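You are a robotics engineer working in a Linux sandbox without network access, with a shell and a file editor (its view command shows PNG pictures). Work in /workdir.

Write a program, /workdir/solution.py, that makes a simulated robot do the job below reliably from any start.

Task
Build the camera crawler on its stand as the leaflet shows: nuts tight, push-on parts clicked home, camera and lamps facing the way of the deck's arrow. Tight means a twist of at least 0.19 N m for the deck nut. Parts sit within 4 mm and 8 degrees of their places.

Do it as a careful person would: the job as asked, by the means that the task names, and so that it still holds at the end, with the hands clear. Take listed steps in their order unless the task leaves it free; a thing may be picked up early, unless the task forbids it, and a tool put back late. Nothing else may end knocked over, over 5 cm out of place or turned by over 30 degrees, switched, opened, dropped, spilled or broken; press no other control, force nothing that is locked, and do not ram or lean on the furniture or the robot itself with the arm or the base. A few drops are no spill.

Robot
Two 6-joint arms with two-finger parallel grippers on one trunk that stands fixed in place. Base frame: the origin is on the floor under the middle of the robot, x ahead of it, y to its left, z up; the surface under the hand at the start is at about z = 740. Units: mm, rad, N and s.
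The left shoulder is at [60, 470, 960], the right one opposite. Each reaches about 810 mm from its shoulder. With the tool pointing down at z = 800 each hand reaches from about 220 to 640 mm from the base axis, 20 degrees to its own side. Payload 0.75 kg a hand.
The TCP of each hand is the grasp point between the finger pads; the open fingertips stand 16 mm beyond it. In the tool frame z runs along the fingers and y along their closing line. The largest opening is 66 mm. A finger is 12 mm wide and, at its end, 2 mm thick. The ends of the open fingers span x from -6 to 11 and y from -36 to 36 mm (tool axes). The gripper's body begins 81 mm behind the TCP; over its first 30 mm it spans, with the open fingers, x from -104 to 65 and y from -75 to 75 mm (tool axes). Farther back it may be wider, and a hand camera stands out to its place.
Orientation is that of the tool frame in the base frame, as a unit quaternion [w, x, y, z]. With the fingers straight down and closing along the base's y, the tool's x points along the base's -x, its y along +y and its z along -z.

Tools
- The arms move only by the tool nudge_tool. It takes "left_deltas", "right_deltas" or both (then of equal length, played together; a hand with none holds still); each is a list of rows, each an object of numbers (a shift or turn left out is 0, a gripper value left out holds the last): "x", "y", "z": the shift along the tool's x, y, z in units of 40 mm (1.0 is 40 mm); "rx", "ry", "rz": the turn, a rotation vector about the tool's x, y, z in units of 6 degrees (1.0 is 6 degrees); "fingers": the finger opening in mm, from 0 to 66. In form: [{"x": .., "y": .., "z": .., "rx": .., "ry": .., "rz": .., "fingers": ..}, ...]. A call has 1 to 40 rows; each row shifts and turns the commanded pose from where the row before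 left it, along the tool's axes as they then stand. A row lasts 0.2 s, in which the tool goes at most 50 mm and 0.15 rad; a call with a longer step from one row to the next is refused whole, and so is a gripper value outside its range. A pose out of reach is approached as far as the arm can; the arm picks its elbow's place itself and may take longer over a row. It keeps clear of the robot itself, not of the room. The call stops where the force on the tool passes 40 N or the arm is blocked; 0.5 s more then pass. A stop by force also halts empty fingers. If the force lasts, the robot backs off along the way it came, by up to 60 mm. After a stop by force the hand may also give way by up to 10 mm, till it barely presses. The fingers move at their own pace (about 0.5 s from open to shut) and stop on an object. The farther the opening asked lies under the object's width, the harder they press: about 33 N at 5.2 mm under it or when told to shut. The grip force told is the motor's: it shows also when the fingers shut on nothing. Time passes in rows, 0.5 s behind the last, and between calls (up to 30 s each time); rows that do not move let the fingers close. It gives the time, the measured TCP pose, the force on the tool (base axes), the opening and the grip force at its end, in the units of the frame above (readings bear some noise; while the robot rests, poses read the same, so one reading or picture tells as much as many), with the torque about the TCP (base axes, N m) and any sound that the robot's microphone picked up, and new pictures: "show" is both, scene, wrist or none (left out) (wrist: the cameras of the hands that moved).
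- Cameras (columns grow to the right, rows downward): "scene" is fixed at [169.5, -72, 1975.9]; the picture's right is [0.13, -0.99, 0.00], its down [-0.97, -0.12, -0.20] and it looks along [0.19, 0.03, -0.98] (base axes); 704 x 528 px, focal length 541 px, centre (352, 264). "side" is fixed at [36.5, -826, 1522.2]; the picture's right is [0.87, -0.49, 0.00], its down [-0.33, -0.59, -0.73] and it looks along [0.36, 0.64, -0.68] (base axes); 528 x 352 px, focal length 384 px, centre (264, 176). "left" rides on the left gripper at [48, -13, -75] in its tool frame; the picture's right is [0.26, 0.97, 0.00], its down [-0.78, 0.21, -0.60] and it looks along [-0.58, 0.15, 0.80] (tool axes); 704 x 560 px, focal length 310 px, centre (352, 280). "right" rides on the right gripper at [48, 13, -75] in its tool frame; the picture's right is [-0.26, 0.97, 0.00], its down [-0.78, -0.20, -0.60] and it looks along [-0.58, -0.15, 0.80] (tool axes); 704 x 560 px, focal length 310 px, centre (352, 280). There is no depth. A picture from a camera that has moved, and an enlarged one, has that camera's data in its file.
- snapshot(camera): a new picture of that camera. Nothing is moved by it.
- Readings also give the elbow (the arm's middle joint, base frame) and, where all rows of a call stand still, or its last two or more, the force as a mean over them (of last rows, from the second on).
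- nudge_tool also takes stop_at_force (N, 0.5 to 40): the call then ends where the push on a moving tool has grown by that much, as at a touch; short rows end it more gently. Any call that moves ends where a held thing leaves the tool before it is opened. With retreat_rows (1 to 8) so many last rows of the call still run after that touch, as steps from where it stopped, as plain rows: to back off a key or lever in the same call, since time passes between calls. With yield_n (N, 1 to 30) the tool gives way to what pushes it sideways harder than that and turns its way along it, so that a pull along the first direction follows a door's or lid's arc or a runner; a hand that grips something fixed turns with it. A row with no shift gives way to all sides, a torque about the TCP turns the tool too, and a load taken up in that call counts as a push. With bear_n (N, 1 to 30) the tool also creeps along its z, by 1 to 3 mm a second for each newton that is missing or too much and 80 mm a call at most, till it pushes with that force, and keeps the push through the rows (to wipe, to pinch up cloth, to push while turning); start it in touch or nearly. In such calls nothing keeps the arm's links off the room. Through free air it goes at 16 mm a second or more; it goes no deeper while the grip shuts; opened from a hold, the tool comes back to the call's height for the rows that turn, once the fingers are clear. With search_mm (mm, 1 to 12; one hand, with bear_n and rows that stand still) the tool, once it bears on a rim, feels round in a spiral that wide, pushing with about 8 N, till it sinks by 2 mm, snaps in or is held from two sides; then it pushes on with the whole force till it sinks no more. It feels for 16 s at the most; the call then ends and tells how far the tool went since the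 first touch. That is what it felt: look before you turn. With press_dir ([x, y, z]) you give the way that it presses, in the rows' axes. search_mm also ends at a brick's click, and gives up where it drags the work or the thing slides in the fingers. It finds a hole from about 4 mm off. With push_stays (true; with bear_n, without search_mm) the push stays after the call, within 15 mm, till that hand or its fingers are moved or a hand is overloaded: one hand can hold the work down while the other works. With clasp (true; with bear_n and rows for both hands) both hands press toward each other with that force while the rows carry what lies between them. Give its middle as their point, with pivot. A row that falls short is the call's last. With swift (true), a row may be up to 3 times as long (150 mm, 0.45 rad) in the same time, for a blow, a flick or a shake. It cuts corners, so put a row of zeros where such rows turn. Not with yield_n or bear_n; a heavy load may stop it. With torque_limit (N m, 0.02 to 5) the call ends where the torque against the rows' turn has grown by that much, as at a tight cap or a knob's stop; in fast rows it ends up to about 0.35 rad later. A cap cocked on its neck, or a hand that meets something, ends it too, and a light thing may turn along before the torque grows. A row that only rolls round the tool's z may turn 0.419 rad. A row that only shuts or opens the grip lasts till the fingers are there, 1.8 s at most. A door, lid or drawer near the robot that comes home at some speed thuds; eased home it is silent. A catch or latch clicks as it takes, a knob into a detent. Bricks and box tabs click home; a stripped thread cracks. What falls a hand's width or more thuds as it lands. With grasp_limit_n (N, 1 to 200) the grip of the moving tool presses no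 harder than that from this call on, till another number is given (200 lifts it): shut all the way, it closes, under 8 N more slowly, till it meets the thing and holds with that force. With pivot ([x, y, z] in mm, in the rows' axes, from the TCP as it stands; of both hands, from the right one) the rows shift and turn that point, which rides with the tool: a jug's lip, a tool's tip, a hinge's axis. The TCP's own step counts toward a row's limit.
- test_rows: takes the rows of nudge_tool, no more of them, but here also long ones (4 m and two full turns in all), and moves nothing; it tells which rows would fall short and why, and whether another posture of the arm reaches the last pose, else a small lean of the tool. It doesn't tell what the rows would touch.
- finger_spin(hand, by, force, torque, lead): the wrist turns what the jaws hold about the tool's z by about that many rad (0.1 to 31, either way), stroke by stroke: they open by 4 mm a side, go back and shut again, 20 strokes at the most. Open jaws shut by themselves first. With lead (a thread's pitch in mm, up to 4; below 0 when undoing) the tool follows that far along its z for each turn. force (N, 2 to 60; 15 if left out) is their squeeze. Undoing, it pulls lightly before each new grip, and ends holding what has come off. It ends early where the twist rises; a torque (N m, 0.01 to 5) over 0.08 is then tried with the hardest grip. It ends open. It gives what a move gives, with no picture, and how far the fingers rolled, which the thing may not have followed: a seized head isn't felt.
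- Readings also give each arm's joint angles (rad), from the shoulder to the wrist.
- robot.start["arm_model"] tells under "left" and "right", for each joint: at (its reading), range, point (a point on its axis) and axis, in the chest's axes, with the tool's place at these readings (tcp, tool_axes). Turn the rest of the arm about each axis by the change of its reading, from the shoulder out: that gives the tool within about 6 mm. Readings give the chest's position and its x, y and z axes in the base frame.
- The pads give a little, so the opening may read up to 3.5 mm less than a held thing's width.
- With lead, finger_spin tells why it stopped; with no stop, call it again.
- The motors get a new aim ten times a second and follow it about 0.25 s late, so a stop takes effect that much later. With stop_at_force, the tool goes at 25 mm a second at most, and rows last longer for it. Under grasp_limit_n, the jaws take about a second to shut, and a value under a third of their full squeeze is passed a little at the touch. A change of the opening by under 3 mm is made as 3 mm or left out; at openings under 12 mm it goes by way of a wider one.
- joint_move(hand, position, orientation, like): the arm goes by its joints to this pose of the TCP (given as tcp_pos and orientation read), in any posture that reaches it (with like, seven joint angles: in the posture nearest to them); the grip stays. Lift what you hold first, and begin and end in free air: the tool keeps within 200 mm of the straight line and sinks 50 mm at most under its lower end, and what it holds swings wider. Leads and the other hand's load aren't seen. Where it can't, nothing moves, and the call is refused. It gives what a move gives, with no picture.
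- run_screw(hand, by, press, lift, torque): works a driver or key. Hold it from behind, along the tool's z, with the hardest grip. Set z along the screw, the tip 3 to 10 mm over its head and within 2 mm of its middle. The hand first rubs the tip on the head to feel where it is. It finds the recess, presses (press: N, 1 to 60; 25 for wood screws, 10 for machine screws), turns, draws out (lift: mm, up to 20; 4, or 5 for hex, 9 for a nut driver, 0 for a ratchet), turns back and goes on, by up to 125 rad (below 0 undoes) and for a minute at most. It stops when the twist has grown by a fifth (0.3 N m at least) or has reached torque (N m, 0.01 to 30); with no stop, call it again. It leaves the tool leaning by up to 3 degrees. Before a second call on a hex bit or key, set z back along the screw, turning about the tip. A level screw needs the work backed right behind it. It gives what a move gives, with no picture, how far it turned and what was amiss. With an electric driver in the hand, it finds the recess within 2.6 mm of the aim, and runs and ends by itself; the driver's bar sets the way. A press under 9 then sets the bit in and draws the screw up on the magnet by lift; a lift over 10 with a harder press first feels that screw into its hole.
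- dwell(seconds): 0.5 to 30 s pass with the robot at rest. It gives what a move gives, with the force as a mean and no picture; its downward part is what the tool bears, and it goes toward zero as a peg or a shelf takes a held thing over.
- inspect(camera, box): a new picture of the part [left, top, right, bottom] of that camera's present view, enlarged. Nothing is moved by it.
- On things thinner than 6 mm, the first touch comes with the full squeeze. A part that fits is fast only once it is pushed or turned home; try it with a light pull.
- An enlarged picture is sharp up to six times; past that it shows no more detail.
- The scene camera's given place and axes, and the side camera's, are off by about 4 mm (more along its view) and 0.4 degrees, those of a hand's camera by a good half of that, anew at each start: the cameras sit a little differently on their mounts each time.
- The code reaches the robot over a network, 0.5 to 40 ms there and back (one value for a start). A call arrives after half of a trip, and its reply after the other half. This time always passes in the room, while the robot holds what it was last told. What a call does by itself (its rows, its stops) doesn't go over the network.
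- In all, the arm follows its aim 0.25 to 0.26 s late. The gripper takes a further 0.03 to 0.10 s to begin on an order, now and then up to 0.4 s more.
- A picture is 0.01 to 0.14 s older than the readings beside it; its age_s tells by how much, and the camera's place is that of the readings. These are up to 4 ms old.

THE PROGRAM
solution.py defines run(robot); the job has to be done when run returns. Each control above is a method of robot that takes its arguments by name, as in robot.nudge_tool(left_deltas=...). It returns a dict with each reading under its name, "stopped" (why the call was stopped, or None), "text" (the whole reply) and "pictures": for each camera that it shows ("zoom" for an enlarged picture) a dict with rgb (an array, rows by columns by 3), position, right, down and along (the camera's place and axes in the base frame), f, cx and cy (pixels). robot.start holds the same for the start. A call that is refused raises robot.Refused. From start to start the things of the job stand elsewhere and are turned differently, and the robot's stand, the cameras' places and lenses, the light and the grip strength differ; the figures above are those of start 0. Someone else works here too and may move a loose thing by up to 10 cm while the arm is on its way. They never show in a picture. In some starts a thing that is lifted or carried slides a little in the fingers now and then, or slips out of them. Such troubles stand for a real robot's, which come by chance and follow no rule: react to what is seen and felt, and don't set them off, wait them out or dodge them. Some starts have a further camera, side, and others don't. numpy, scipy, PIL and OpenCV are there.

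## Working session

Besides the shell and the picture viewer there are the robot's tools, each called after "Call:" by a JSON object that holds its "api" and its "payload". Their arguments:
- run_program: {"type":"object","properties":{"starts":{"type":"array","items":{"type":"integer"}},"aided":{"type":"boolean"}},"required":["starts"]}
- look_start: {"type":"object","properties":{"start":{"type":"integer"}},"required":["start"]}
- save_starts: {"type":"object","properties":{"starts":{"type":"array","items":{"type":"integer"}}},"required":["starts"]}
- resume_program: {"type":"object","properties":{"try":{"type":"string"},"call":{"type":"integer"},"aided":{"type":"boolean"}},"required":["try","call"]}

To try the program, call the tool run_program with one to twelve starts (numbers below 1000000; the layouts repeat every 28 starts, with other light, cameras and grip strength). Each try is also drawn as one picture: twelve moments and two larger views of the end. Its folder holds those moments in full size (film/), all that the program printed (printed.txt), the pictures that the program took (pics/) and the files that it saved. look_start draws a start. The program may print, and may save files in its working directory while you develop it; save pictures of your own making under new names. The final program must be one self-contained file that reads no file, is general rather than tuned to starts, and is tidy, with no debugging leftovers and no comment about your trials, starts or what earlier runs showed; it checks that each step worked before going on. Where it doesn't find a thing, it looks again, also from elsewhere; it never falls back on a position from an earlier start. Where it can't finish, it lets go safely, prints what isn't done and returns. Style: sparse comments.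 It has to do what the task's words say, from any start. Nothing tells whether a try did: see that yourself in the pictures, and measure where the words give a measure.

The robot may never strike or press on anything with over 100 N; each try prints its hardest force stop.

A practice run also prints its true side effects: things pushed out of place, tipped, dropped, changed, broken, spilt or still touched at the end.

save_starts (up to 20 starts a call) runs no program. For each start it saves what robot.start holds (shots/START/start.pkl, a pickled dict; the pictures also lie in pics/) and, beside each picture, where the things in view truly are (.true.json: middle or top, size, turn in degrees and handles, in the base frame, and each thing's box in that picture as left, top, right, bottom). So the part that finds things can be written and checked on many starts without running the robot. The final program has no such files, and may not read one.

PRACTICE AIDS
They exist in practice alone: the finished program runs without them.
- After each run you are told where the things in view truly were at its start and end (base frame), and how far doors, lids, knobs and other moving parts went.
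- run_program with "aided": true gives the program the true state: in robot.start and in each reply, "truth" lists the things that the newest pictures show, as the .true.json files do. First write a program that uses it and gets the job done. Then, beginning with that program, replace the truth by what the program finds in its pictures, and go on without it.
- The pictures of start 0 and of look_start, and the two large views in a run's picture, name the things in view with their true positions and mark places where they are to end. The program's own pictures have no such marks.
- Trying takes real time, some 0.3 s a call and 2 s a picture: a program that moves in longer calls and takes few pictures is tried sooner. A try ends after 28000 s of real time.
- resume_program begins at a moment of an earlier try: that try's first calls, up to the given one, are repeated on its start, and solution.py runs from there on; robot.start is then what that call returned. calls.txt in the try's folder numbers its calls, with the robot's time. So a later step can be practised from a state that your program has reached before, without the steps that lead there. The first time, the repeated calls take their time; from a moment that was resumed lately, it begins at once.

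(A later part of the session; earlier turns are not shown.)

```bash
cd /workdir/dev; cat p8_job.py; cat x.py dev.py mk.sh
```

```text
# ---------------------------------------------------------------- the job

CUBE = np.array(list(itertools.product(BOTH, repeat=3)), float)


def parked(side):
    p = np.array([70, 210.0 * SIDES[side], 1050])
    out = p - shoulder(side)
    return frame(p, rot(EZ * np.arctan2(out[1], out[0])) @ rot(EY * np.pi))


def viewpoints(arm, terrain, point, distances):
    """Tool poses with the point in good view of the hand's camera, and their costs."""
    out = point - shoulder(arm.side)
    poses = np.array([frame(point, rot(EZ * np.arctan2(out[1], out[0]))) @ turn(EY, 180 - tilt) @ turn(EX, lean) @ S
                      @ shift(0.24 * d - 48, 0, 75 - 0.97 * d)
                      for tilt in range(-15, 76, 15) for lean in (-20, 0, 20) for S in spins(45) for d in distances])
    room = terrain.room(spread_out(poses, np.vstack([finger_points(WIDEST)[::4], BODY])), 18)
    costs = np.where(room > 25, strain(arm, poses), np.inf)
    return poses[np.isfinite(costs)], costs[np.isfinite(costs)]


def pinched(hand, T, mm, degrees):
    """Information on a held thing's pose T, known so well about the pads in the hand's axes."""
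    A = np.kron(np.eye(2), hand[:3, :3].T) @ np.block([[np.eye(3), -skew(apply(hand, PAD) - T[:3, 3])], [np.zeros((3, 3)), np.eye(3)]])
    return A.T @ spread(mm, degrees) @ A


class Eyes(Bench):
    """Keeps the bench's picture of the table up to date."""

    def __init__(self, robot):
        super().__init__([Arm(robot, side) for side in SIDES])
        self.robot, self.scene_error = robot, np.eye(4)

    def park(self, arm):
        if arm.miss(parked(arm.side)) > 40:
            arm.follow(clear_path(arm, Terrain(self.things(arm.load)), parked(arm.side), arm.opening))

    def travel(self, arm, T, opening=None):
        for other in self.arms:
            if other is not arm:
                self.park(other)
        arm.follow(clear_path(arm, Terrain(self.things(arm.load)), T, opening or 0), opening=opening)

    def overview(self):
        for arm in self.arms:
            self.park(arm)
        picture = self.robot.snapshot(camera="scene")["pictures"]["scene"]
        whole = View.of(picture, white_balance(View.of(picture)))
        uv = whole.pixels(np.array([(x, y, TABLE) for x, y in grid(range(240, 801, 20), range(-620, 861, 20))]))
        uv, size, tiles = uv[((uv > 0) & (uv < whole.size)).all(1)], whole.size / 3, []
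        lo, hi = uv.min(0), np.maximum(uv.max(0), uv.min(0) + size)
        for corner in grid(*(np.linspace(a, b - s, int(np.ceil((b - a) / s))) for a, b, s in zip(lo, hi, size))):
            corner = np.minimum(corner, whole.size - size)
            if ((uv > corner) & (uv < corner + size)).all(1).sum() > 10:
                box = [float(x) for x in np.r_[corner, corner + size]]
                tiles.append(View.of(self.robot.inspect(camera="scene", box=box)["pictures"]["zoom"]))
        view = mosaic(whole, tiles)
        view.T = view.T @ self.scene_error
        return view

    def around(self, view, thing):
        near = [t for t in self.things(thing) if t.kind not in FIXTURES
                and norm(t.middle - thing.middle) < t.shape.reach + thing.shape.reach + 80]
        return [(t.shape, t.T) for t in near] + view.hidden

    def survey(self):
        """Find with the scene camera whatever is not where it was."""
        view = self.overview()
        held = [arm.load for arm in self.arms]

        def stays(thing):
            if thing.kind in (*FIXTURES, STAND) or thing in held or isinstance(thing, Seat):
                return True
            found = seek(view, thing.shape, thing.T, spread(3, 2), self.around(view, thing), 4)
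            trace("fit", "stays", view, thing, found)  #D
            return found.score > (0.5 if thing.kind is NUT else 0.35) and norm(gap(found.T, thing.T) * (1, 1, 1, 40, 40, 40)) < 6

        finder = Finder(view, [t for t in self.things() if stays(t)])
        for kind in KINDS:
            missing = kind.count - sum(t.kind is kind for t in finder.known)
            if missing > 0:
                for thing in finder.find(kind, missing):
                    thing.vote(view)
        self.loose = [t for t in finder.known if not isinstance(t, Seat)]
        if self.ground is None:
            self.ground = finder.ground()
        trace("survey", view, self)  #D
        return view

    def calibrate(self, scene):
        """Look at the large things from many sides and work out how the arms and cameras truly stand."""
        big = [t for t in self.loose if t.kind in (STAND, RACK, BOARD, CHASSIS, DECK)]
        flat = [t for t in big if t.kind in (STAND, RACK, BOARD)]
        prior, eye = spread(25, 6), scene.T

        def sight(arm, view, thing, mm):
            view.T = arm.camera(view.joints) if arm else eye
            view.hidden = [(finger_shape(WIDEST), view.T @ inv(arm.mount))] if arm else []
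            small = view.shrunk(thing.shape.reach / 200 / view.grain(thing.middle))
            found = seek(small, thing.shape, thing.T, prior, self.around(view, thing), mm, *[(-5, 0, 5), (-15, 0, 15)] * (mm > 20))
            trace("fit", "calib", view, thing, found)  #D
            return [sighting(arm, view, thing, found, prior)] if found.score > 0.3 and found.count > 60 else []

        overhead, sightings, shots = [s for t in big for s in sight(None, scene, t, 4)], [], []
        for arm in self.arms:
            own = sorted((t for t in big if t.kind is not STAND), key=lambda t: -SIDES[arm.side] * t.middle[1])
            own = [t for t in own if t.kind is not BOARD and (t.kind is RACK) == (arm.side == "right")] or own[:1]
            taken, views = [], []
            for target in [self.stand, own[0], own[-1], self.stand, own[0], own[-1], self.stand]:
                for distances in ((220, 280), (340, 400), (480, 560)):
                    poses, costs = viewpoints(arm, Terrain(self.things()), target.middle, np.add(distances, target.shape.reach - 100))
                    if len(poses) > 12:
                        break
                if len(poses):
                    q = inverse(arm.side, poses) * (1, 1, 1, 1, 1, 0.5)
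                    i = np.argmax(np.min([np.linalg.norm(q - p, axis=1) for p in taken] or [0 * costs], 0) - 0.5 * costs)
                    taken.append(q[i])
                    self.travel(arm, poses[i], WIDEST)
                    views.append(arm.picture())
            gains = [g for g in map(white_balance, views) if (g != 1).any()]
            arm.gains = np.median(gains, axis=0) if gains else arm.gains
            views = [view.tinted(arm.gains) for view in views]
            arm.find_fingers(views)
            for n, view in enumerate(views):
                seen = [t for t in big if view.shows(t.middle, 40) and view.grain(t.middle) < 2]
                shots += [(arm, view, t) for t in seen]
                sightings += [s for t in seen for s in sight(arm, view, t, 40 if n < 3 else 15)]
                if n in (2, len(views) - 1):
                    calibrate(self.arms, overhead + sightings, flat)
        sightings = [s for shot in shots for s in sight(*shot, 5)]
        for arm in self.arms:
            if sum(s.arm is arm for s in sightings) < 4:
                raise Trouble(f"the {arm.side} hand's camera could not be calibrated")
        self.scene_error = calibrate(self.arms, overhead + sightings, flat)
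        for thing in self.loose:
            if thing not in big:
                T = eye @ self.scene_error @ inv(eye) @ thing.T
                thing.T = next(S for S in (settled(thing.kind, T, self.terrain_of_fixtures(), eye[:3, 3]), T) if S is not None)

    def terrain_of_fixtures(self):
        return Terrain([t for t in self.loose if t.kind in FIXTURES])

    def picture(self, arm, thing, mm):
        if arm.load:
            arm.load.T = arm.pose @ arm.hold
        return arm.picture((apply(thing.T, thing.shape.corners.reshape(-1, 1, 3)) + CUBE * mm).reshape(-1, 3))

    def look(self, arm, thing, mm=12):
        """Measure a loose thing with the hand's camera; tells whether it is there."""
        view = self.picture(arm, thing, mm + 4)
        others = self.around(view, thing)
        found = seek(view, thing.shape, thing.T, spread((mm, mm, 5), 8), others, mm, (0, -12, 12) if mm > 8 else (0,))
        T = settled(thing.kind, found.T, self.terrain_of_fixtures(), view.T[:3, 3])
        if T is not None:
            level = fit([view], thing.shape, T, spread((3, 3, 0.4), (0.5, 0.5, 5)), others, (6, 3))
            found = level if level.score > 0.85 * found.score else found
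        trace("fit", "look", view, thing, found)  #D
        if found.score < 0.3 or found.count < 15:
            return False
        thing.T = found.T
        thing.vote(view, others)
        return True

    def make_sure(self, arm, thing):
        """Look from other sides until it is plain where the thing's label or lens is."""
        for _ in range(2):
            if thing.sure:
                break
            poses, costs = viewpoints(arm, Terrain(self.things()), thing.middle, (170, 230, 300))
            if not len(poses):
                break
            sights = unit((poses @ arm.mount)[:, :3, 3] - thing.middle)
            rivals = np.array(lookalikes(thing.kind, thing.T))[np.argsort(-thing.votes)[:2]]
            facing = np.minimum(sights @ (rivals[:, :3, :3] @ MARKS[thing.kind].normal).T, 0.55).max(1)
            if facing.max() < 0.2:
                break
            self.travel(arm, poses[np.argmax(facing - 0.03 * costs)], WIDEST)
            self.look(arm, thing, 6)

    def look_in_hand(self, arm, mm):
        thing = arm.load
        view = self.picture(arm, thing, mm + 2)
        T, others = view.hand @ arm.hold, self.around(view, thing)
        round_grip = thing.kind in (NUT, ANTENNA, BAR)
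        prior = pinched(view.hand, T, (mm, 0.4, mm), (2 * mm, 2 * mm, 2 * mm) if round_grip else (1.2, 2 * mm, 1.2))
        found = seek(view, thing.shape, T, prior, others, mm)
        trace("fit", "held", view, thing, found, gap(arm.hold, inv(view.hand) @ found.T))  #D
        if found.score > 0.25:
            thing.T = found.T
            thing.vote(view, others)
            arm.hold = inv(view.hand) @ thing.T
        return found.score > 0.25

    def look_at_crawler(self, arm, base, mm):
        view = self.picture(arm, base, mm)
        view = view.shrunk(0.25 / view.grain(base.middle))
        others = self.around(view, self.stand if base is self.station else base)
        found = seek(view, base.shape, base.T, spread((mm, mm, 0.7), (0.3, 0.3, mm / 2)), others, mm)
        trace("fit", "base", view, base, found, gap(base.T, found.T))  #D
        if found.score > 0.3 and found.count > 25:
            self.move_crawler(base, found.T)
            self.stand.T = self.station.T
        return found.score > 0.3 and found.count > 25


class Job(Eyes):
    def over(self, arm, tool, least, opening=WIDEST):
        """A pose well above the tool pose, with a good view of what is there."""
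        tool = tool @ shift(z=-20)
        points = apply(tool, np.vstack([finger_points(opening), BODY]))
        return raised(arm, tool, max(least, 12 - Terrain(self.things(arm.load)).room(points, 6)))

    def approach(self, thing, plan):
        """Bring a hand over the thing and measure it, till the plan holds; gives the route and the tool's pose for the grip."""
        for attempt in range(5):
            route = plan()
            arm, before = route.pick.arm, thing.T
            self.travel(arm, self.over(arm, route.pick.tool, 25 + thing.shape.reach / 2), WIDEST)
            if not self.look(arm, thing):
                raise Trouble(f"the {thing.kind.name} is not where it was")
            step = thing.T @ inv(before)
            if not thing.sure and not attempt:
                self.make_sure(arm, thing)
            elif norm(gap(before, thing.T) * (1, 1, 1, 50, 50, 50)) < 5:
                part, tool = step @ route.pick.part, step @ route.pick.tool
                cost, opening = access(Terrain(self.things(thing)), thing.kind, route.pick.grip, part, tool)
                if np.isfinite(cost + strain(arm, tool)):
                    return route, route.pick._replace(part=part, tool=tool), opening
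        raise Trouble(f"the {thing.kind.name} can't be got at")

    def pinch(self, arm, tool, opening, width):
        up = way_up(tool)
        height = (arm.pose[:3, 3] - tool[:3, 3]) @ up
        arm.line(raised(arm, frame(30 * up) @ tool, max(height - 30, 0)), opening=opening)
        arm.reach(frame(30 * up) @ tool, 1.0, 3)
        for height in (18, 8, 0):
            arm.line(frame(height * up) @ tool, free=False)
            if (arm.pose[:3, 3] - tool[:3, 3]) @ up > height + 3.5:
                raise Trouble("the fingers met something")
            arm.learn()
        arm.reach(tool, 1.0, 1)
        arm.grip(0)
        trace("pinch", arm.width, width, gap(tool, arm.pose))  #D
        if not width - 4.5 < arm.width < width + 3:
            raise Trouble("the grip missed")

    def take(self, thing, plan):
        route, pick, opening = self.approach(thing, plan)
        arm, kind = pick.arm, thing.kind
        self.pinch(arm, pick.tool, opening, kind.widths[pick.grip])
        arm.load, arm.hold, arm.grip_index = thing, inv(kind.grips[pick.grip]), pick.grip
        arm.line(frame(30 * way_up(pick.tool)) @ pick.tool)
        arm.line(raised(arm, arm.pose, 25))
        self.check_hold(arm, 4)
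        return route

    def check_hold(self, arm, mm):
        if arm.width < arm.load.kind.widths[arm.grip_index] - 5:
            raise Trouble(f"the {arm.load.kind.name} slipped out")
        self.look_in_hand(arm, mm)

    def lower(self, arm, goal, top, bottom, stride=2.0):
        """Go down by steps till something bears the load; gives the height at which it does."""
        for height in np.arange(top - stride, bottom - 2 * stride, -stride):
            arm.line(goal(height), free=False)
            left = (arm.pose[:3, 3] - goal(0)[:3, 3]) @ EZ
            trace("lower", height, gap(goal(height), arm.pose), arm.force)  #D
            if left > height + 1.5:
                break
            arm.learn()
        return left

    def let_go(self, arm):
        thing, tool = arm.load, arm.pose
        thing.T = tool @ arm.hold
        opening = access(Terrain(self.things(thing)), thing.kind, arm.grip_index, thing.T, tool, True)[1]
        arm.grip(opening)
        arm.load = None
        for height in (6, 30):
            arm.line(frame(height * way_up(tool)) @ tool)
        arm.line(raised(arm, arm.pose, 20))

    def lay(self, arm, T):
        thing = arm.load
        self.travel(arm, raised(arm, T @ inv(arm.hold), 30))
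        self.check_hold(arm, 2)

        def goal(height):
            return shift(z=height) @ T @ inv(arm.hold)

        arm.reach(goal(8), 1.5, 2)
        self.lower(arm, goal, 8, -4, 3)
        self.let_go(arm)
        thing.T = T

    def drag(self):
        """Slide the stand to its station by one of its tabs."""
        stand = self.stand
        for _ in range(5):
            left = gap(stand.T, STAND.twin_near(self.station.T, stand.T))
            if norm(left[:3]) < 6 and norm(left[3:]) < 5 * DEG:
                break
            arm, grip, path = self.next_drag()
            if arm is None:
                break
            before = stand.T
            self.travel(arm, self.over(arm, path[0], 60), WIDEST)
            if not self.look(arm, stand):
                raise Trouble("the stand is not where it was")
            start = stand.T @ inv(before) @ path[0]
            self.pinch(arm, start, 22 + STAND.widths[grip], STAND.widths[grip])
            hold = inv(arm.pose) @ stand.T
            for tool in [*path[1:], path[-1], path[-1]]:
                arm.line(tool)
                trace("drag", gap(tool, arm.pose), arm.force)  #D
            stand.T = arm.pose @ hold
            arm.bias[:] = 0
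            arm.line(arm.pose, free=False)
            arm.grip(22 + STAND.widths[grip])
            arm.line(frame(25 * way_up(arm.pose)) @ arm.pose)
            self.travel(arm, self.over(arm, path[-1], 60), WIDEST)
            if not self.look(arm, stand, 20):
                raise Trouble("the stand was lost from view")
        self.plan_for(STAND.twin_near(stand.T, self.station.T))

    def set_up(self):
        self.calibrate(self.survey())
        trace("checkpoint", self)  #D

    def place_stand(self):
        if self.station is None:
            self.plan_for(next(best_stations(self.arms, self.loose, self.stand, self.ground)))
        for _ in range(3):
            for thing in self.in_the_way():
                seats = [s for s in self.seats if s.kind is thing.kind]
                route = self.take(thing, lambda: self.route(thing, seats, (1, 2, 3)))
                self.lay(route.pick.arm, route.put.part)
                trace("checkpoint", self)  #D
        self.drag()
        self.placed = True
        trace("checkpoint", self)  #D

    def insert(self, arm, seat, twin):
        def goal(height):
            return seat.T @ shift(z=height) @ twin @ inv(arm.hold)

        self.travel(arm, self.over(arm, goal(seat.depth + 10), 25, round(arm.width)))
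        self.look_at_crawler(arm, seat.base, 6)
        arm.line(raised(arm, goal(seat.depth + 10), 25))
        arm.reach(goal(seat.depth + 10), 1.0, 2)
        self.check_hold(arm, 2)
        self.look_at_crawler(arm, seat.base, 2)
        arm.reach(goal(seat.depth + 6), 0.5, 4)
        trace("hover", self, seat, goal)  #D
        left = self.lower(arm, goal, seat.depth + 6, HELD_ABOVE.get(seat.kind, 0))
        trace("say", "left", left, seat.depth)  #D
        thing = arm.load
        self.let_go(arm)
        self.loose.remove(thing)
        seat.filled = True
        self.travel(arm, self.over(arm, goal(0), 50), WIDEST)
        view = self.picture(arm, seat, 10)
        found = seek(view, seat.shape, seat.T, spread(4, 4), self.around(view, seat), 6)
        trace("fit", "seated", view, seat, found, gap(seat.T, found.T))  #D

    def fit_next(self, kind):
        seats = [s for s in self.seats if s.kind is kind and not s.filled]
        things = [t for t in self.parts if t.kind is kind]
        for relays in ((0,), (0, 1, 2)):
            routes = [(r.cost, n) for n, t in enumerate(things) for r in [self.route(t, seats, relays)] if r]
            if routes and min(routes)[0] < RELAY + 1:
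                break
        if not routes:
            raise Trouble(f"no {kind.name} can be got at")
        thing = things[min(routes)[1]]
        route = self.take(thing, lambda: self.route(thing, seats))
        if route.direct:
            seat = seats[route.put.place]
            self.insert(route.pick.arm, seat, inv(seat.entry) @ route.put.part)
        else:
            self.lay(route.pick.arm, route.put.part)
        trace("checkpoint", self)  #D

    def recover(self):
        """Put down what is held, get the hands clear and look over the table."""
        for arm in self.arms:
            if arm.load and arm.width > arm.load.kind.widths[arm.grip_index] - 5:
                arm.line(raised(arm, arm.pose, 30))
                self.look_in_hand(arm, 6)
                self.lay(arm, self.place_for(arm))
            elif arm.miss(parked(arm.side)) > 40:
                arm.load = None
                arm.grip(min(arm.width + 10, WIDEST))
                arm.line(raised(arm, arm.pose, 40))
        self.survey()

    def place_for(self, arm):
        """Where the held thing can be laid down as it is held."""
        thing, options = arm.load, self.aside(arm.load)
        parts = (np.array(free_places(self.arms, thing.kind, options.terrain, self.ground))[:, None] @ thing.kind.twins).reshape(-1, 4, 4)
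        tools = parts @ inv(arm.hold)
        costs = strain(arm, tools, 30)
        for i in np.argsort(costs)[:np.isfinite(costs).sum()]:
            if crowding(options.terrain, tools[i], arm.width + 8) < 2:
                return parts[i]
        raise Trouble(f"there is no place for the {thing.kind.name}")

    def persist(self, action, tries=3):
        for _ in range(tries):
            try:
                return action()
            except Trouble as trouble:
                trace("trouble", trouble)  #D
                self.recover()
        raise Trouble("gave up")

    def build(self):
        if self.ground is None:
            self.set_up()
        if not getattr(self, "placed", False):
            self.persist(self.place_stand)
        for seat in self.seats:
            while not seat.filled:
                self.persist(lambda: self.fit_next(seat.kind))
def EXPERIMENT(job):
    rng = np.random.default_rng(1); out = []
    job.park(job.arms[0]); job.park(job.arms[1])
    for arm, p, tilt in ((job.arms[1], (400, -60, 900), 0), (job.arms[0], (420, 0, 930), 35)):
        o = np.array(p) - shoulder(arm.side)
        T = frame(p, rot(EZ * np.arctan2(o[1], o[0])) @ rot(EY * (np.pi - tilt * DEG))) @ turn(EZ, 40)
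        q0 = arm.solve(T)
        def send(aims):
            rows = [r for a in aims for r in arm.rows_to(a)]
            arm.send(rows); out.append((arm.side, len(rows), np.array(aims), arm.joints.copy(), arm.reply["clock"], arm.reply[arm.side + "_joint angles"], arm.force))
        send([q0])
        for _ in range(4): send([q0])
        send([q0] * 20); send([q0] * 40)
        for k in range(14):
            a = q0 + rng.choice([-1, 1], 6) * rng.uniform(0.2, 3, 6) * FRICTION * (1 + 3 * (k % 5 == 0))
            send([a]); send([a])
            if k % 3 == 0: send([a] * 15)
        for k in range(8):
            a = q0 + rng.normal(0, 1, 6) * FRICTION
            send([a + (-1) ** i * FRICTION * s for i, s in enumerate(np.linspace(2.0, 0.8, 8))] + [a]); send([a] * 10)
        job.park(arm)
    pickle.dump(out, open("id.pkl", "wb"))


# ---------------------------------------------------------------- dev harness
import pickle, time, traceback, os, json
np.set_printoptions(precision=2, suppress=True, linewidth=220)
class Counted:
    def __init__(s, robot, n=0): s.r, s.n, s.start, s.Refused, s.clock = robot, n, robot.start, robot.Refused, 0
    def __getattr__(s, name):
        def call(**kw):
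            s.n += 1; r = getattr(s.r, name)(**kw); s.clock = r.get("clock", s.clock)
            odd = {k: v for k, v in r.items() if not k.startswith(("left", "right", "chest")) and k not in ("clock", "text", "pictures", "truth") and v}
            if odd: say("ODD", name, odd)
            if name not in ("nudge_tool", "inspect", "snapshot") or "out of reach" in r["text"]: say("TEXT", name, r["text"][:400].replace("\n", " | "))
            return r
        return call
R = None; LOG = open("log.txt", "w", buffering=1); T0 = time.time(); FITS = open("fits.pkl", "wb")
def say(*a): print(f"[{R.n}]", *[f"{x:.2f}" if isinstance(x, (float, np.floating)) else x for x in a], file=LOG)
def mmdeg(g): return np.r_[g[:3], g[3:] / DEG].round(1)
class Pk(pickle.Pickler):
    def persistent_id(s, o):
        if o is R: return ("robot", 0)
        if isinstance(o, Kind): return ("kind", KINDS.index(o))
        if isinstance(o, Shape): return ("shape", [k.shape for k in KINDS].index(o)) if any(k.shape is o for k in KINDS) else ("finger", round(2 * np.abs(o.lo[0][1] + 0.5)) if False else round(2 * (-o.hi[0][1] + 0.5)))
        if isinstance(o, type) and o.__name__ in ("Thing", "Seat", "Arm", "Job", "View", "Fit"): return ("cls", o.__name__)
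class Un(pickle.Unpickler):
    def persistent_load(s, p):
        a, b = p
        return R if a == "robot" else KINDS[b] if a == "kind" else KINDS[b].shape if a == "shape" else finger_shape(b) if a == "finger" else globals()[b]
def trace(what, *a):
    if what == "nudge":
        arm = a[0]; say("  nudge", arm.side[0], a[1], a[2] or "", arm.pose[:3, 3].round(1), "F", arm.force, "w", arm.width, "bias", (arm.bias * 1e3).round(0)) if VERBOSE else None
    elif what == "fit":
        tag, view, thing, found = a[:4]
        say("fit", tag, thing.kind.name, found.score, round(found.count), mmdeg(a[4] if len(a) > 4 else gap(thing.T, found.T)), "at", found.T[:3, 3].round(1), thing.votes.round(1) if len(thing.votes) > 1 else "")
        Pk(FITS).dump(dict(n=R.n, tag=tag, kind=thing.kind, before=thing.T, found=found, T=view.T, f=view.f, centre=view.centre, others=JOB.around(view, thing if thing is not JOB.station else JOB.stand),
                           jpg=cv2.imencode(".jpg", view.rgb if view.rgb.shape[1] < 800 else view.rgb[:8, :8], [1, 95])[1])); FITS.flush()
    elif what == "checkpoint":
        a[0].arms[0].reply = a[0].arms[1].reply = None
        for t in a[0].loose + a[0].seats: t.relief = None
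        with open(f"ck{R.n}.pkl", "wb") as f: Pk(f).dump(a[0])
        say("CHECKPOINT", sum(s.filled for s in a[0].seats), f"clock {R.clock:.0f} real {time.time() - T0:.0f} cpu {time.process_time():.0f}")
    elif what == "survey": say("survey", [(t.kind.name[:4], t.middle.round().tolist()) for t in a[1].loose])
    elif what == "lower": say("  lower", a[0], mmdeg(a[1]), a[2])
    elif what == "drag": say("  drag", mmdeg(a[0]), a[1])
    elif what == "pinch": say("pinch", a[0], a[1], mmdeg(a[2]))
    elif what == "hover": trace("checkpoint", a[0])
    elif what == "station": say("station", a[0][:2, 3], heading(a[0]), a[1], a[2])
    else: say(what, *a)
VERBOSE = False; RESUME = None; EXPERIMENT = None
def run(robot):
    global R, JOB
    R = Counted(robot, RESUME[1] if RESUME else 0)
    try:
        JOB = Un(open(f"/workdir/runs/{RESUME[0]}/ck{RESUME[1]}.pkl", "rb")).load() if RESUME else Job(R)
        (EXPERIMENT or Job.build)(JOB)
    except Exception:
        say(traceback.format_exc()); print(traceback.format_exc()[-600:])
    print("calls", R.n, f"real {time.time() - T0:.0f} cpu {time.process_time():.0f}", "filled", sum(s.filled for s in JOB.seats))
#!/bin/bash
# mk.sh [try call] [experiment.py] : dev build of solution.py
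cd /workdir/dev; (echo 'import os; os.environ["OMP_NUM_THREADS"] = os.environ["OPENBLAS_NUM_THREADS"] = "1"'; cat p[1-9]_*.py dev.py; echo 'cv2.setNumThreads(1)') > ../solution.py
if [ -n "$2" ]; then echo "RESUME = ('$1', $2)" >> ../solution.py; shift 2; fi
if [ -n "$1" ]; then cat $1 >> ../solution.py; fi
python3 -m py_compile ../solution.py
```

```bash
cd /workdir/dev; cat p6_find.py; cat lib.py show.py
```

```text
# ---------------------------------------------------------------- finding things

AREA_LO, AREA_HI = np.array([190, -720]), np.array([900, 940])
HUE = np.array([0.1, 0.17, 0.15, 0.09, 0.05, 0.13, 0.055, 0.05, 0.09, 0.04, 0.07])
LIGHT = np.array([(70, 190), (35, 140), (45, 200), (50, 170), (45, 135), (60, 185), (75, 195), (32, 105), (8, 66),
                  (178, 255), (60, 255)])


def relief(shape, T):
    """The corner cell and the heights of the shape's top on a 1 mm grid."""
    corners = apply(T, shape.corners.reshape(-1, 3))
    lo, hi = np.floor(corners.min(0)[:2]).astype(int), np.ceil(corners.max(0)[:2]).astype(int) + 1
    heights = np.full(hi - lo, TABLE, np.float32)
    for s, box_corners in zip(shape.solids, corners.reshape(-1, 8, 3)):
        a, b = np.floor(box_corners.min(0)[:2]).astype(int), np.ceil(box_corners.max(0)[:2]).astype(int) + 1
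        x, y = np.mgrid[a[0]:b[0], a[1]:b[1]]
        eye, down = apply(inv(T), np.stack([x, y, np.full(x.shape, 2000)], -1)), -T[2, :3]
        slope = s.planes[:, :3] @ down + 1e-9
        t = -(eye @ s.planes[:, :3].T + s.planes[:, 3]) / slope
        enter, leave = t[..., slope < 0].max(-1, initial=0), t[..., slope > 0].min(-1, initial=1e6)
        if s.axis:
            w = unit(s.axis[1] - s.axis[0])
            o, e = np.cross(eye - s.axis[0], w), np.cross(down, w) + 1e-6
            disc = (o @ e) ** 2 - e @ e * ((o * o).sum(-1) - s.radius ** 2)
            root = np.sqrt(np.maximum(disc, 0))
            enter, leave = np.maximum(enter, (-o @ e - root) / (e @ e)), np.minimum(leave, (root - o @ e) / (e @ e))
        patch = heights[a[0] - lo[0]:b[0] - lo[0], a[1] - lo[1]:b[1] - lo[1]]
        np.maximum(patch, np.where(enter < leave, 2000 - enter, 0), out=patch)
    return lo, heights


class Terrain:
    """The heights of things on the table, on a 1 mm grid."""

    def __init__(self, things):
        self.heights = np.full(AREA_HI - AREA_LO, TABLE, np.float32)
        self.wider = {0: self.heights}
        for thing in things:
            if thing.relief is None or not np.allclose(thing.relief[0], thing.T, atol=2e-3):
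                thing.relief = thing.T, *relief(thing.shape, thing.T)
            corner, heights = thing.relief[1] - AREA_LO, thing.relief[2]
            a, b = np.maximum(corner, 0), np.minimum(corner + heights.shape, self.heights.shape)
            if (b > a).all():
                patch, (i, j), (k, m) = self.heights[a[0]:b[0], a[1]:b[1]], a - corner, b - corner
                np.maximum(patch, heights[i:k, j:m], out=patch)

    def under(self, points, margin=0):
        if margin not in self.wider:
            disc = cv2.getStructuringElement(cv2.MORPH_ELLIPSE, (2 * margin + 1,) * 2)
            self.wider[margin] = cv2.dilate(self.heights, disc)
        return lookup(self.wider[margin], points)

    def room(self, points, margin=0):
        """How high the lowest of the points stands over what lies within the margin of it."""
        return (points[..., 2] - self.under(points, margin)).min(-1)


def lookup(grid, points):
    cell = np.clip((points[..., :2] - AREA_LO + 0.5).astype(int), 0, np.array(grid.shape) - 1)
    return grid[cell[..., 0], cell[..., 1]]


def settled(kind, T, terrain, eye):
    """The resting pose next to T, on the line of sight from eye; None where the thing isn't lying on level ground."""
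    up = min((rest[2, :3] @ S[:3, :3].T for rest in kind.rests for S in kind.twins), key=lambda u: -u @ T[2, :3])
    if angle(up, T[2, :3]) > 14:
        return None
    middle = apply(T, kind.shape.middle)
    T = frame(middle, align(T[:3, :3] @ up, EZ)) @ frame(-middle) @ T
    points = apply(T, kind.shape.skin)
    low = points[:, 2].min()
    level = np.median(terrain.under(points[points[:, 2] < low + 1]))
    T = frame((middle - eye) * (level - low) / (middle - eye)[2]) @ T
    points = apply(T, kind.shape.skin)
    flat = np.ptp(terrain.under(points[points[:, 2] < level + 1], 2)) < 1 and terrain.room(points) > -0.5
    return T if flat and abs(level - low) < 14 else None


def paint_odds(rgb):
    """For each pixel, the log odds of each paint against the bare ground, and how much it looks like the table."""
    rgb = rgb.astype(np.float32)
    hue, light = tint(rgb), np.log(rgb.mean(-1) + 1)

    def like(centre, width, lo, hi, glare=0.0):
        centre = centre * np.clip(hue @ centre / (centre @ centre), 1 - glare, 1)[..., None]
        off = ((hue - centre) ** 2).sum(-1) / width ** 2 + (light - np.clip(light, np.log(lo), np.log(hi))) ** 2 / 0.01
        return (1 + off / 6) ** -4

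    table = like(tint(TABLE_GREY), 0.035, 112, 176)
    likes = [like(TINTS[p], HUE[p], *LIGHT[p], 0.35 * (p <= GREEN)) for p in range(len(HUE))]
    ground = table + likes[WOOD] + 0.25 * like(tint(TABLE_GREY), 0.04, 80, 120)
    odds = [np.log((a + 0.04) / ((table if p == WOOD else ground) + 0.04)) for p, a in enumerate(likes)]
    odds[METAL] = np.maximum(odds[METAL], 0.2)
    return np.clip(np.dstack(odds), -2, 2.5).astype(np.float32), table


def marked(view, kind, T, others=()):
    """From -1 to 1: whether the kind's mark shows where this pose puts it; 0 where the view can't tell."""
    if kind not in MARKS:
        return 0.0
    normal, inside, beside, _ = MARKS[kind]
    facing = unit(apply(inv(T), view.T[:3, 3]) - inside.mean(0)) @ normal
    colours = []
    for points in (inside, beside):
        c = apply(inv(view.T) @ T, points + normal)
        seen = view.shows(apply(T, points), 2) & (cast([(kind.shape, T), *others], view.T, c / c[:, 2:])[0] > c[:, 2] - 2)
        if facing < 0.12 or seen.mean() < 0.3:
            return 0.0
        colours.append(view.sample(view.pixels(apply(T, points[seen]))).mean(0) + 15)
    contrast = np.log(colours[0][0] / colours[1][0]) * (1 if kind in (BATTERY, RECEIVER) else -1)
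    if kind is LAMP:
        contrast = 1.5 * (0.38 - tint(colours[0])[1])
    return float(np.clip(contrast / 0.16 - 1, -1, 1) * min(1, facing / 0.35))


def lookalikes(kind, T):
    return [T] + [T @ S for S in (MARKS[kind].lookalikes if kind in MARKS else ())]


class Thing:
    """Something on the table; votes gather the evidence for each of its lookalike poses."""

    def __init__(self, kind, T):
        self.kind, self.shape, self.T, self.relief = kind, kind.shape, T, None
        self.votes = np.zeros(len(lookalikes(kind, T)))

    @property
    def middle(self):
        return apply(self.T, self.shape.middle)

    @property
    def sure(self):
        return self.votes[0] > self.votes[1:].max(initial=-9) + 0.75

    def vote(self, view, others=()):
        poses = lookalikes(self.kind, self.T)
        if len(poses) > 1:
            weight = min(1.0, 0.4 / view.grain(self.middle))
            self.votes += [weight * marked(view, self.kind, T, others) for T in poses]
            best = int(self.votes.argmax())
            self.T, self.votes = poses[best], np.roll(self.votes, -best)


Find = namedtuple("Find", "merit T")


class Finder:
    """Finds things in a white-balanced view, given those that are known already."""

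    def __init__(self, view, known):
        self.view, self.known = view, []
        self.small = view.shrunk(1.8 / view.grain(view.on_level(view.size / 2, TABLE)))
        self.odds, table = paint_odds(self.small.rgb)
        v, u = np.indices(table.shape) + 0.5
        ground = self.small.on_level(np.dstack([u, v]), TABLE)[..., :2]
        self.bare = ((table > 0.12) & ((ground > AREA_LO) & (ground < AREA_HI)).all(-1)).astype(np.uint8)
        labels, stats = cv2.connectedComponentsWithStats(cv2.morphologyEx(self.bare, cv2.MORPH_OPEN, np.ones((5, 5))))[1:3]
        large = (stats[:, 4] > 0.15 * stats[1:, 4].max(initial=1))[labels] & (labels > 0)
        self.top = np.zeros_like(self.bare)
        if large.any():
            cv2.fillConvexPoly(self.top, cv2.convexHull(cv2.findNonZero(large.astype(np.uint8))), 1)
        self.open = cv2.dilate(self.top, np.ones((25, 25))) > 0
        self.rims = cv2.erode(self.top, np.ones((5, 5))) == 0
        self.odds[self.rims] *= np.where(np.arange(len(HUE)) < WOOD, 0.5, 0).astype(np.float32)
        blue = cv2.morphologyEx((self.odds[..., BLUE] > np.where(self.rims, 0.8, 1.6)).astype(np.uint8), cv2.MORPH_CLOSE, np.ones((7, 7)))
        for contour in cv2.findContours(blue, cv2.RETR_EXTERNAL, cv2.CHAIN_APPROX_SIMPLE)[0]:
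            if cv2.contourArea(contour) * 1.8 ** 2 > 6500:
                cloth = cv2.dilate(cv2.fillConvexPoly(0 * blue, cv2.convexHull(contour), 1), np.ones((7, 7))) > 0
                self.open[cloth] = self.top[cloth] = 0
        for thing in known:
            self.accept(thing)

    def ground(self):
        """Where the bare table and what stands on it are, on the terrain's grid."""
        x, y = np.mgrid[AREA_LO[0]:AREA_HI[0], AREA_LO[1]:AREA_HI[1]]
        uv = self.small.pixels(np.dstack([x, y, np.full(x.shape, TABLE)])).astype(np.float32)
        return cv2.remap(self.top, uv, None, cv2.INTER_NEAREST)

    def accept(self, thing):
        self.known.append(thing)
        covered = (self.small.render([(thing.shape, thing.T)]) != ANY).astype(np.uint8)
        if thing.kind in (RACK, BOARD):
            self.odds[covered > 0, WOOD] = 0
            line = outline(self.small, thing.shape, thing.T)
            u, v = self.small.pixels(apply(thing.T, line.points)).astype(int).T
            covered[:] = 0
            covered[v, u] = 1
        else:
            self.open &= cv2.dilate(covered, np.ones((21, 21) if thing.kind is LEAFLET else (3, 3))) == 0
        self.rims |= cv2.dilate(covered, np.ones((5, 5))) > 0

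    def seeds(self, kind, most):
        """The likeliest pixels for that kind, by its key paint or else by contrast."""
        grey = np.log(self.small.rgb.mean(2, dtype=np.float32) + 10)
        if kind is NUT:
            signal = np.abs(grey - cv2.GaussianBlur(grey, (0, 0), 3)) * ~self.rims
        else:
            signal = np.maximum(self.odds[..., kind.key], 0)
        size = {WHEEL: 7, CAMERA: 5, BAR: 3, ANTENNA: 3}.get(kind, kind.shape.reach / 6)
        signal = cv2.GaussianBlur(signal * self.open, (0, 0), size)
        found, first = [], signal.max()
        while len(found) < most and signal.max() > 0.25 * first:
            found.append(cv2.minMaxLoc(signal)[3])
            cv2.circle(signal, found[-1], int(3.2 * size), 0, -1)
        return np.array(found).reshape(-1, 2) + 0.5

    def support(self, kind, T):
        """From 0 to 1: how well the paints are where this pose puts them."""
        paints = self.small.render([(kind.shape, T)])
        v, u = np.nonzero(paints != ANY)
        return float((self.odds[v, u, paints[v, u]] * self.open[v, u]).sum()) * self.small.grain(T[:3, 3]) ** 2

    def guesses(self, kind, seed):
        """Poses near the seed, best first, from matching the kind's silhouettes in paint."""
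        reach, middle = kind.shape.reach, self.small.on_level(seed, TABLE + 15)
        k = max(1, round(min(reach / 16, 9) / self.small.grain(middle)))
        r = int(1.15 * reach / self.small.grain(middle) / k) + 1
        paints = np.unique(kind.shape.paint)
        corner = seed.astype(int) - 2 * r * k
        v, u = (np.clip(corner[i] + np.arange(4 * r * k), 0, self.small.size[i] - 1) for i in (1, 0))
        window = self.odds[np.ix_(v, u, paints)] * self.open[np.ix_(v, u)][..., None]
        window = window.reshape(4 * r, k, 4 * r, k, -1).mean((1, 3))
        lens = View(np.zeros((2 * r, 2 * r, 3)), self.small.f / k, *((self.small.centre - corner) / k - r), self.small.T)
        yaws = range(-24, 25, 6) if kind in FIXTURES else range(0, 360, 15)
        found = []
        for n, rest in enumerate(kind.rests):
            ground = self.small.on_level(seed, TABLE + 4 + apply(rest, kind.shape.middle)[2]) * (1, 1, 0) + (0, 0, TABLE + 4)
            tried = []
            for yaw in yaws:
                T = frame(ground) @ turn(EZ, yaw) @ rest
                if tried and (np.abs((T @ kind.twins)[:, None, :3, :3] - tried).max((2, 3)) < 0.02).any():
                    continue
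                tried.append(T[:3, :3])
                mask = (lens.render([(kind.shape, T)])[..., None] == paints).astype(np.float32)
                _, best, _, at = cv2.minMaxLoc(cv2.matchTemplate(window, mask, cv2.TM_CCORR))
                c = apply(T, kind.shape.middle)
                found.append(Find(best * (1 - 0.01 * n), frame(lens.on_level(lens.pixels(c) + at - r, c[2]) - c) @ T))
        return sorted(found, key=lambda f: -f.merit)

    def lay(self, kind, T, terrain):
        """The pose slid along the line of sight till it lies on the terrain."""
        for _ in range(2):
            sight, points = apply(T, kind.shape.middle) - self.view.T[:3, 3], apply(T, kind.shape.skin)
            sunk = np.sort(terrain.under(points) - points[:, 2])[-4] if kind not in FIXTURES else TABLE - T[2, 3]
            T = frame(sight * sunk / sight[2]) @ T
        return T

    def refine(self, kind, T, mm):
        others = [(t.shape, t.T) for t in self.known if t.kind not in FIXTURES and norm(t.middle - T[:3, 3]) < 250]
        flat = kind in (*FIXTURES, STAND)
        prior = spread((15, 15, 0.1), (0.05, 0.05, 8)) if flat else spread((10, 10, 2), 3 if kind is NUT else 9)
        return seek(self.view.shrunk(kind.shape.reach / 150 / self.view.grain(T[:3, 3])), kind.shape, T, prior, others, mm,
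                    (-5, 0, 5) if kind in (STAND, CHASSIS, DECK) else (0,))

    def shortlist(self, kind, count, thorough):
        """Rough poses that are worth fitting."""
        if kind is NUT:
            places = [frame(self.small.on_level(seed, TABLE + 20) - (0, 0, 20)) for seed in self.seeds(kind, count + 4)]
            ways = [kind.rests[0], kind.rests[2]] + [S @ kind.rests[1] for S in spins(20) if thorough]
            return [T @ way for T in places for way in ways]
        seeds = self.seeds(kind, count + (kind is RACK if kind in FIXTURES else 3 + 3 * thorough))
        if kind is RACK:
            seeds = sorted(seeds, key=lambda seed: self.small.on_level(seed, TABLE)[1])[:1]
        pools = [self.guesses(kind, seed) for seed in seeds]
        poses = []
        for pool in pools:
            picked = []
            for merit, T in pool:
                if merit < max(0.75 * pool[0].merit, 0.35 * max(p[0].merit for p in pools)) or len(picked) > len(kind.rests):
                    break
                if all(norm(gap(kind.twin_near(T, S), S) * (1, 1, 1, 50, 50, 50)) > 20 for S in picked):
                    picked.append(T)
            poses += picked
        return poses

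    def take(self, kind, count, poses, mm, lenient=False):
        """Fit the poses and accept up to count of them."""
        pool, things = [], []
        for T in poses:
            F = self.refine(kind, T, mm)
            least = (0.12 if kind in FIXTURES else 0.58 if kind is NUT else 0.3) * (0.7 if lenient else 1)
            if F.score > least:
                merit = (F.score - 0.8 * least) * F.count * (1 if kind is NUT else self.support(kind, F.T))
                pool += [Find(merit * (1 + 0.45 * marked(self.view, kind, S)), S) for S in lookalikes(kind, F.T)]
        for merit, T in sorted(pool, key=lambda f: -f.merit):
            thing = Thing(kind, T)
            uv = self.small.pixels(apply(T, kind.shape.skin)).clip(0, self.small.size - 1).astype(int)
            if len(things) < count and merit > 0.3 * max(f.merit for f in pool) > 0 and (kind in FIXTURES or self.open[uv[:, 1], uv[:, 0]].mean() > 0.5):
                things.append(thing)
                self.accept(thing)
        return things

    def find(self, kind, count):
        """Up to count new things of that kind."""
        fixtures = [t for t in self.known if t.kind in FIXTURES]
        places = [t.T @ T for t in fixtures if t.kind is RACK for T in RACK_PLACES.get(kind, ())]
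        places = [T for T in places if all(t.kind is not kind or norm(t.T[:3, 3] - T[:3, 3]) > 15 for t in self.known)]
        things = self.take(kind, count, places, 5)
        terrain = Terrain(fixtures)
        for thorough in (False, False, True):
            if len(things) < count:
                poses = [self.lay(kind, T, terrain) for T in self.shortlist(kind, count - len(things), thorough)]
                things += self.take(kind, count - len(things), poses, 10 + kind.shape.reach / 15, thorough)
        for thing in things if kind not in FIXTURES else ():
            T = settled(kind, thing.T, terrain, self.view.T[:3, 3])
            thing.T = thing.T if T is None else T
        return things
from util import *
import time,pickle,sys
def trace(*a): pass
def use(*ps):
    for p in ps: f=glob.glob(f'/workdir/dev/p{p}_*.py')[0]; exec(compile(open(f).read(),f,'exec'),globals())
use(*sorted(os.path.basename(f)[1] for f in glob.glob('/workdir/dev/p[1-9]_*.py')))
NAME={'work stand':STAND,'crawler chassis':CHASSIS,'crawler deck':DECK,'drive wheel unit':WHEEL,'battery pack':BATTERY,'crawler bumper':BUMPER,'radio receiver':RECEIVER,'mast camera':CAMERA,'deck nut':NUT,'roll bar':BAR}
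def scene(s):
    d=sorted(glob.glob(f'/workdir/runs/*_start{s}/truth.json'))[0][:-11]; w=load(d+'/pics/002_scene.png'); g=white_balance(View.of(w))
    tiles=[View.of(load(f)) for f in sorted(glob.glob(d+'/pics/*zoom.png'))]
    return mosaic(View.of(w,g),[t for t in tiles if abs(t.f/tiles[0].f-1)<.01]),json.load(open(d+'/truth.json'))
def pic(v): return dict(rgb=v.rgb,f=v.f,cx=v.centre[0],cy=v.centre[1],position=v.T[:3,3],right=v.T[:3,0],down=v.T[:3,1],along=v.T[:3,2])
def draw(view,shape,T,others=(),pad=14,size=300,text=None):
    line=outline(view,shape,T,others,3000); uv=view.pixels(apply(T,line.points))
    if not len(uv): return np.zeros((10,10,3),np.uint8)
    lo=np.maximum(uv.min(0)-pad,0).astype(int); hi=np.minimum(uv.max(0)+pad,view.size).astype(int); k=size/max(hi-lo)
    im=cv2.resize(view.rgb[lo[1]:hi[1],lo[0]:hi[0]],None,fx=k,fy=k,interpolation=cv2.INTER_CUBIC)
    im=(255*(np.arange(256)/255)**0.8).astype(np.uint8)[im]
    for p in (uv-lo)*k-0.5: cv2.circle(im,tuple((p*16).astype(int)),10,(255,0,255),-1,cv2.LINE_AA,4)
    if text: cv2.putText(im,text,(2,12),0,.42,(0,0,255),1)
    return im
class A:
    def __init__(s,side): s.side=side; s.offsets=np.zeros(6)
def found(s):
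    th=[Thing(KINDS[k],T) for k,T in pickle.load(open(f'/tmp/found{s}.pkl','rb'))]
    d=sorted(glob.glob(f'/workdir/runs/*_start{s}/truth.json'))[0][:-11]; eye=np.array(json.load(open(d+'/pics/002_scene.json'))['position'])
    ter=Terrain([t for t in th if t.kind in FIXTURES])
    for t in th:
        if t.kind not in FIXTURES:
            T=settled(t.kind,t.T,ter,eye); t.flat=T is not None
            if t.flat: t.T=T
    return th
# show.py run [tags] [from] [to] [size] [cols]: overlay of the logged fits
from lib import *
R=None; src=open('/workdir/dev/dev.py').read(); exec(src[src.index('class Un'):src.index('def trace')])
def fits(run):
    f=open(glob.glob(f'/workdir/runs/{run}*/fits.pkl')[0],'rb'); out=[]
    while True:
        try: d=Un(f).load()
        except EOFError: return out
        d['view']=View(cv2.imdecode(d['jpg'],1),d['f'],*d['centre'],d['T']); out.append(d)
if __name__=='__main__':
    a=sys.argv[1:]+[None]*6; tags=(a[1] or 'all').split(','); lo,hi=int(a[2] or 0),int(a[3] or 99999); size=int(a[4] or 330); ims=[]
    for d in fits(a[0]):
        if ('all' in tags or d['tag'] in tags) and lo<=d['n']<=hi and d['view'].size[0]>8:
            ims.append(draw(d['view'],d['kind'].shape,d['found'].T,d['others'],pad=40,size=size,text=f"{d['n']} {d['tag']} {d['found'].score:.2f} {d['found'].count:.0f}"))
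    print(len(ims)); save(tile(ims[:40],int(a[5] or 1500//size)))
```

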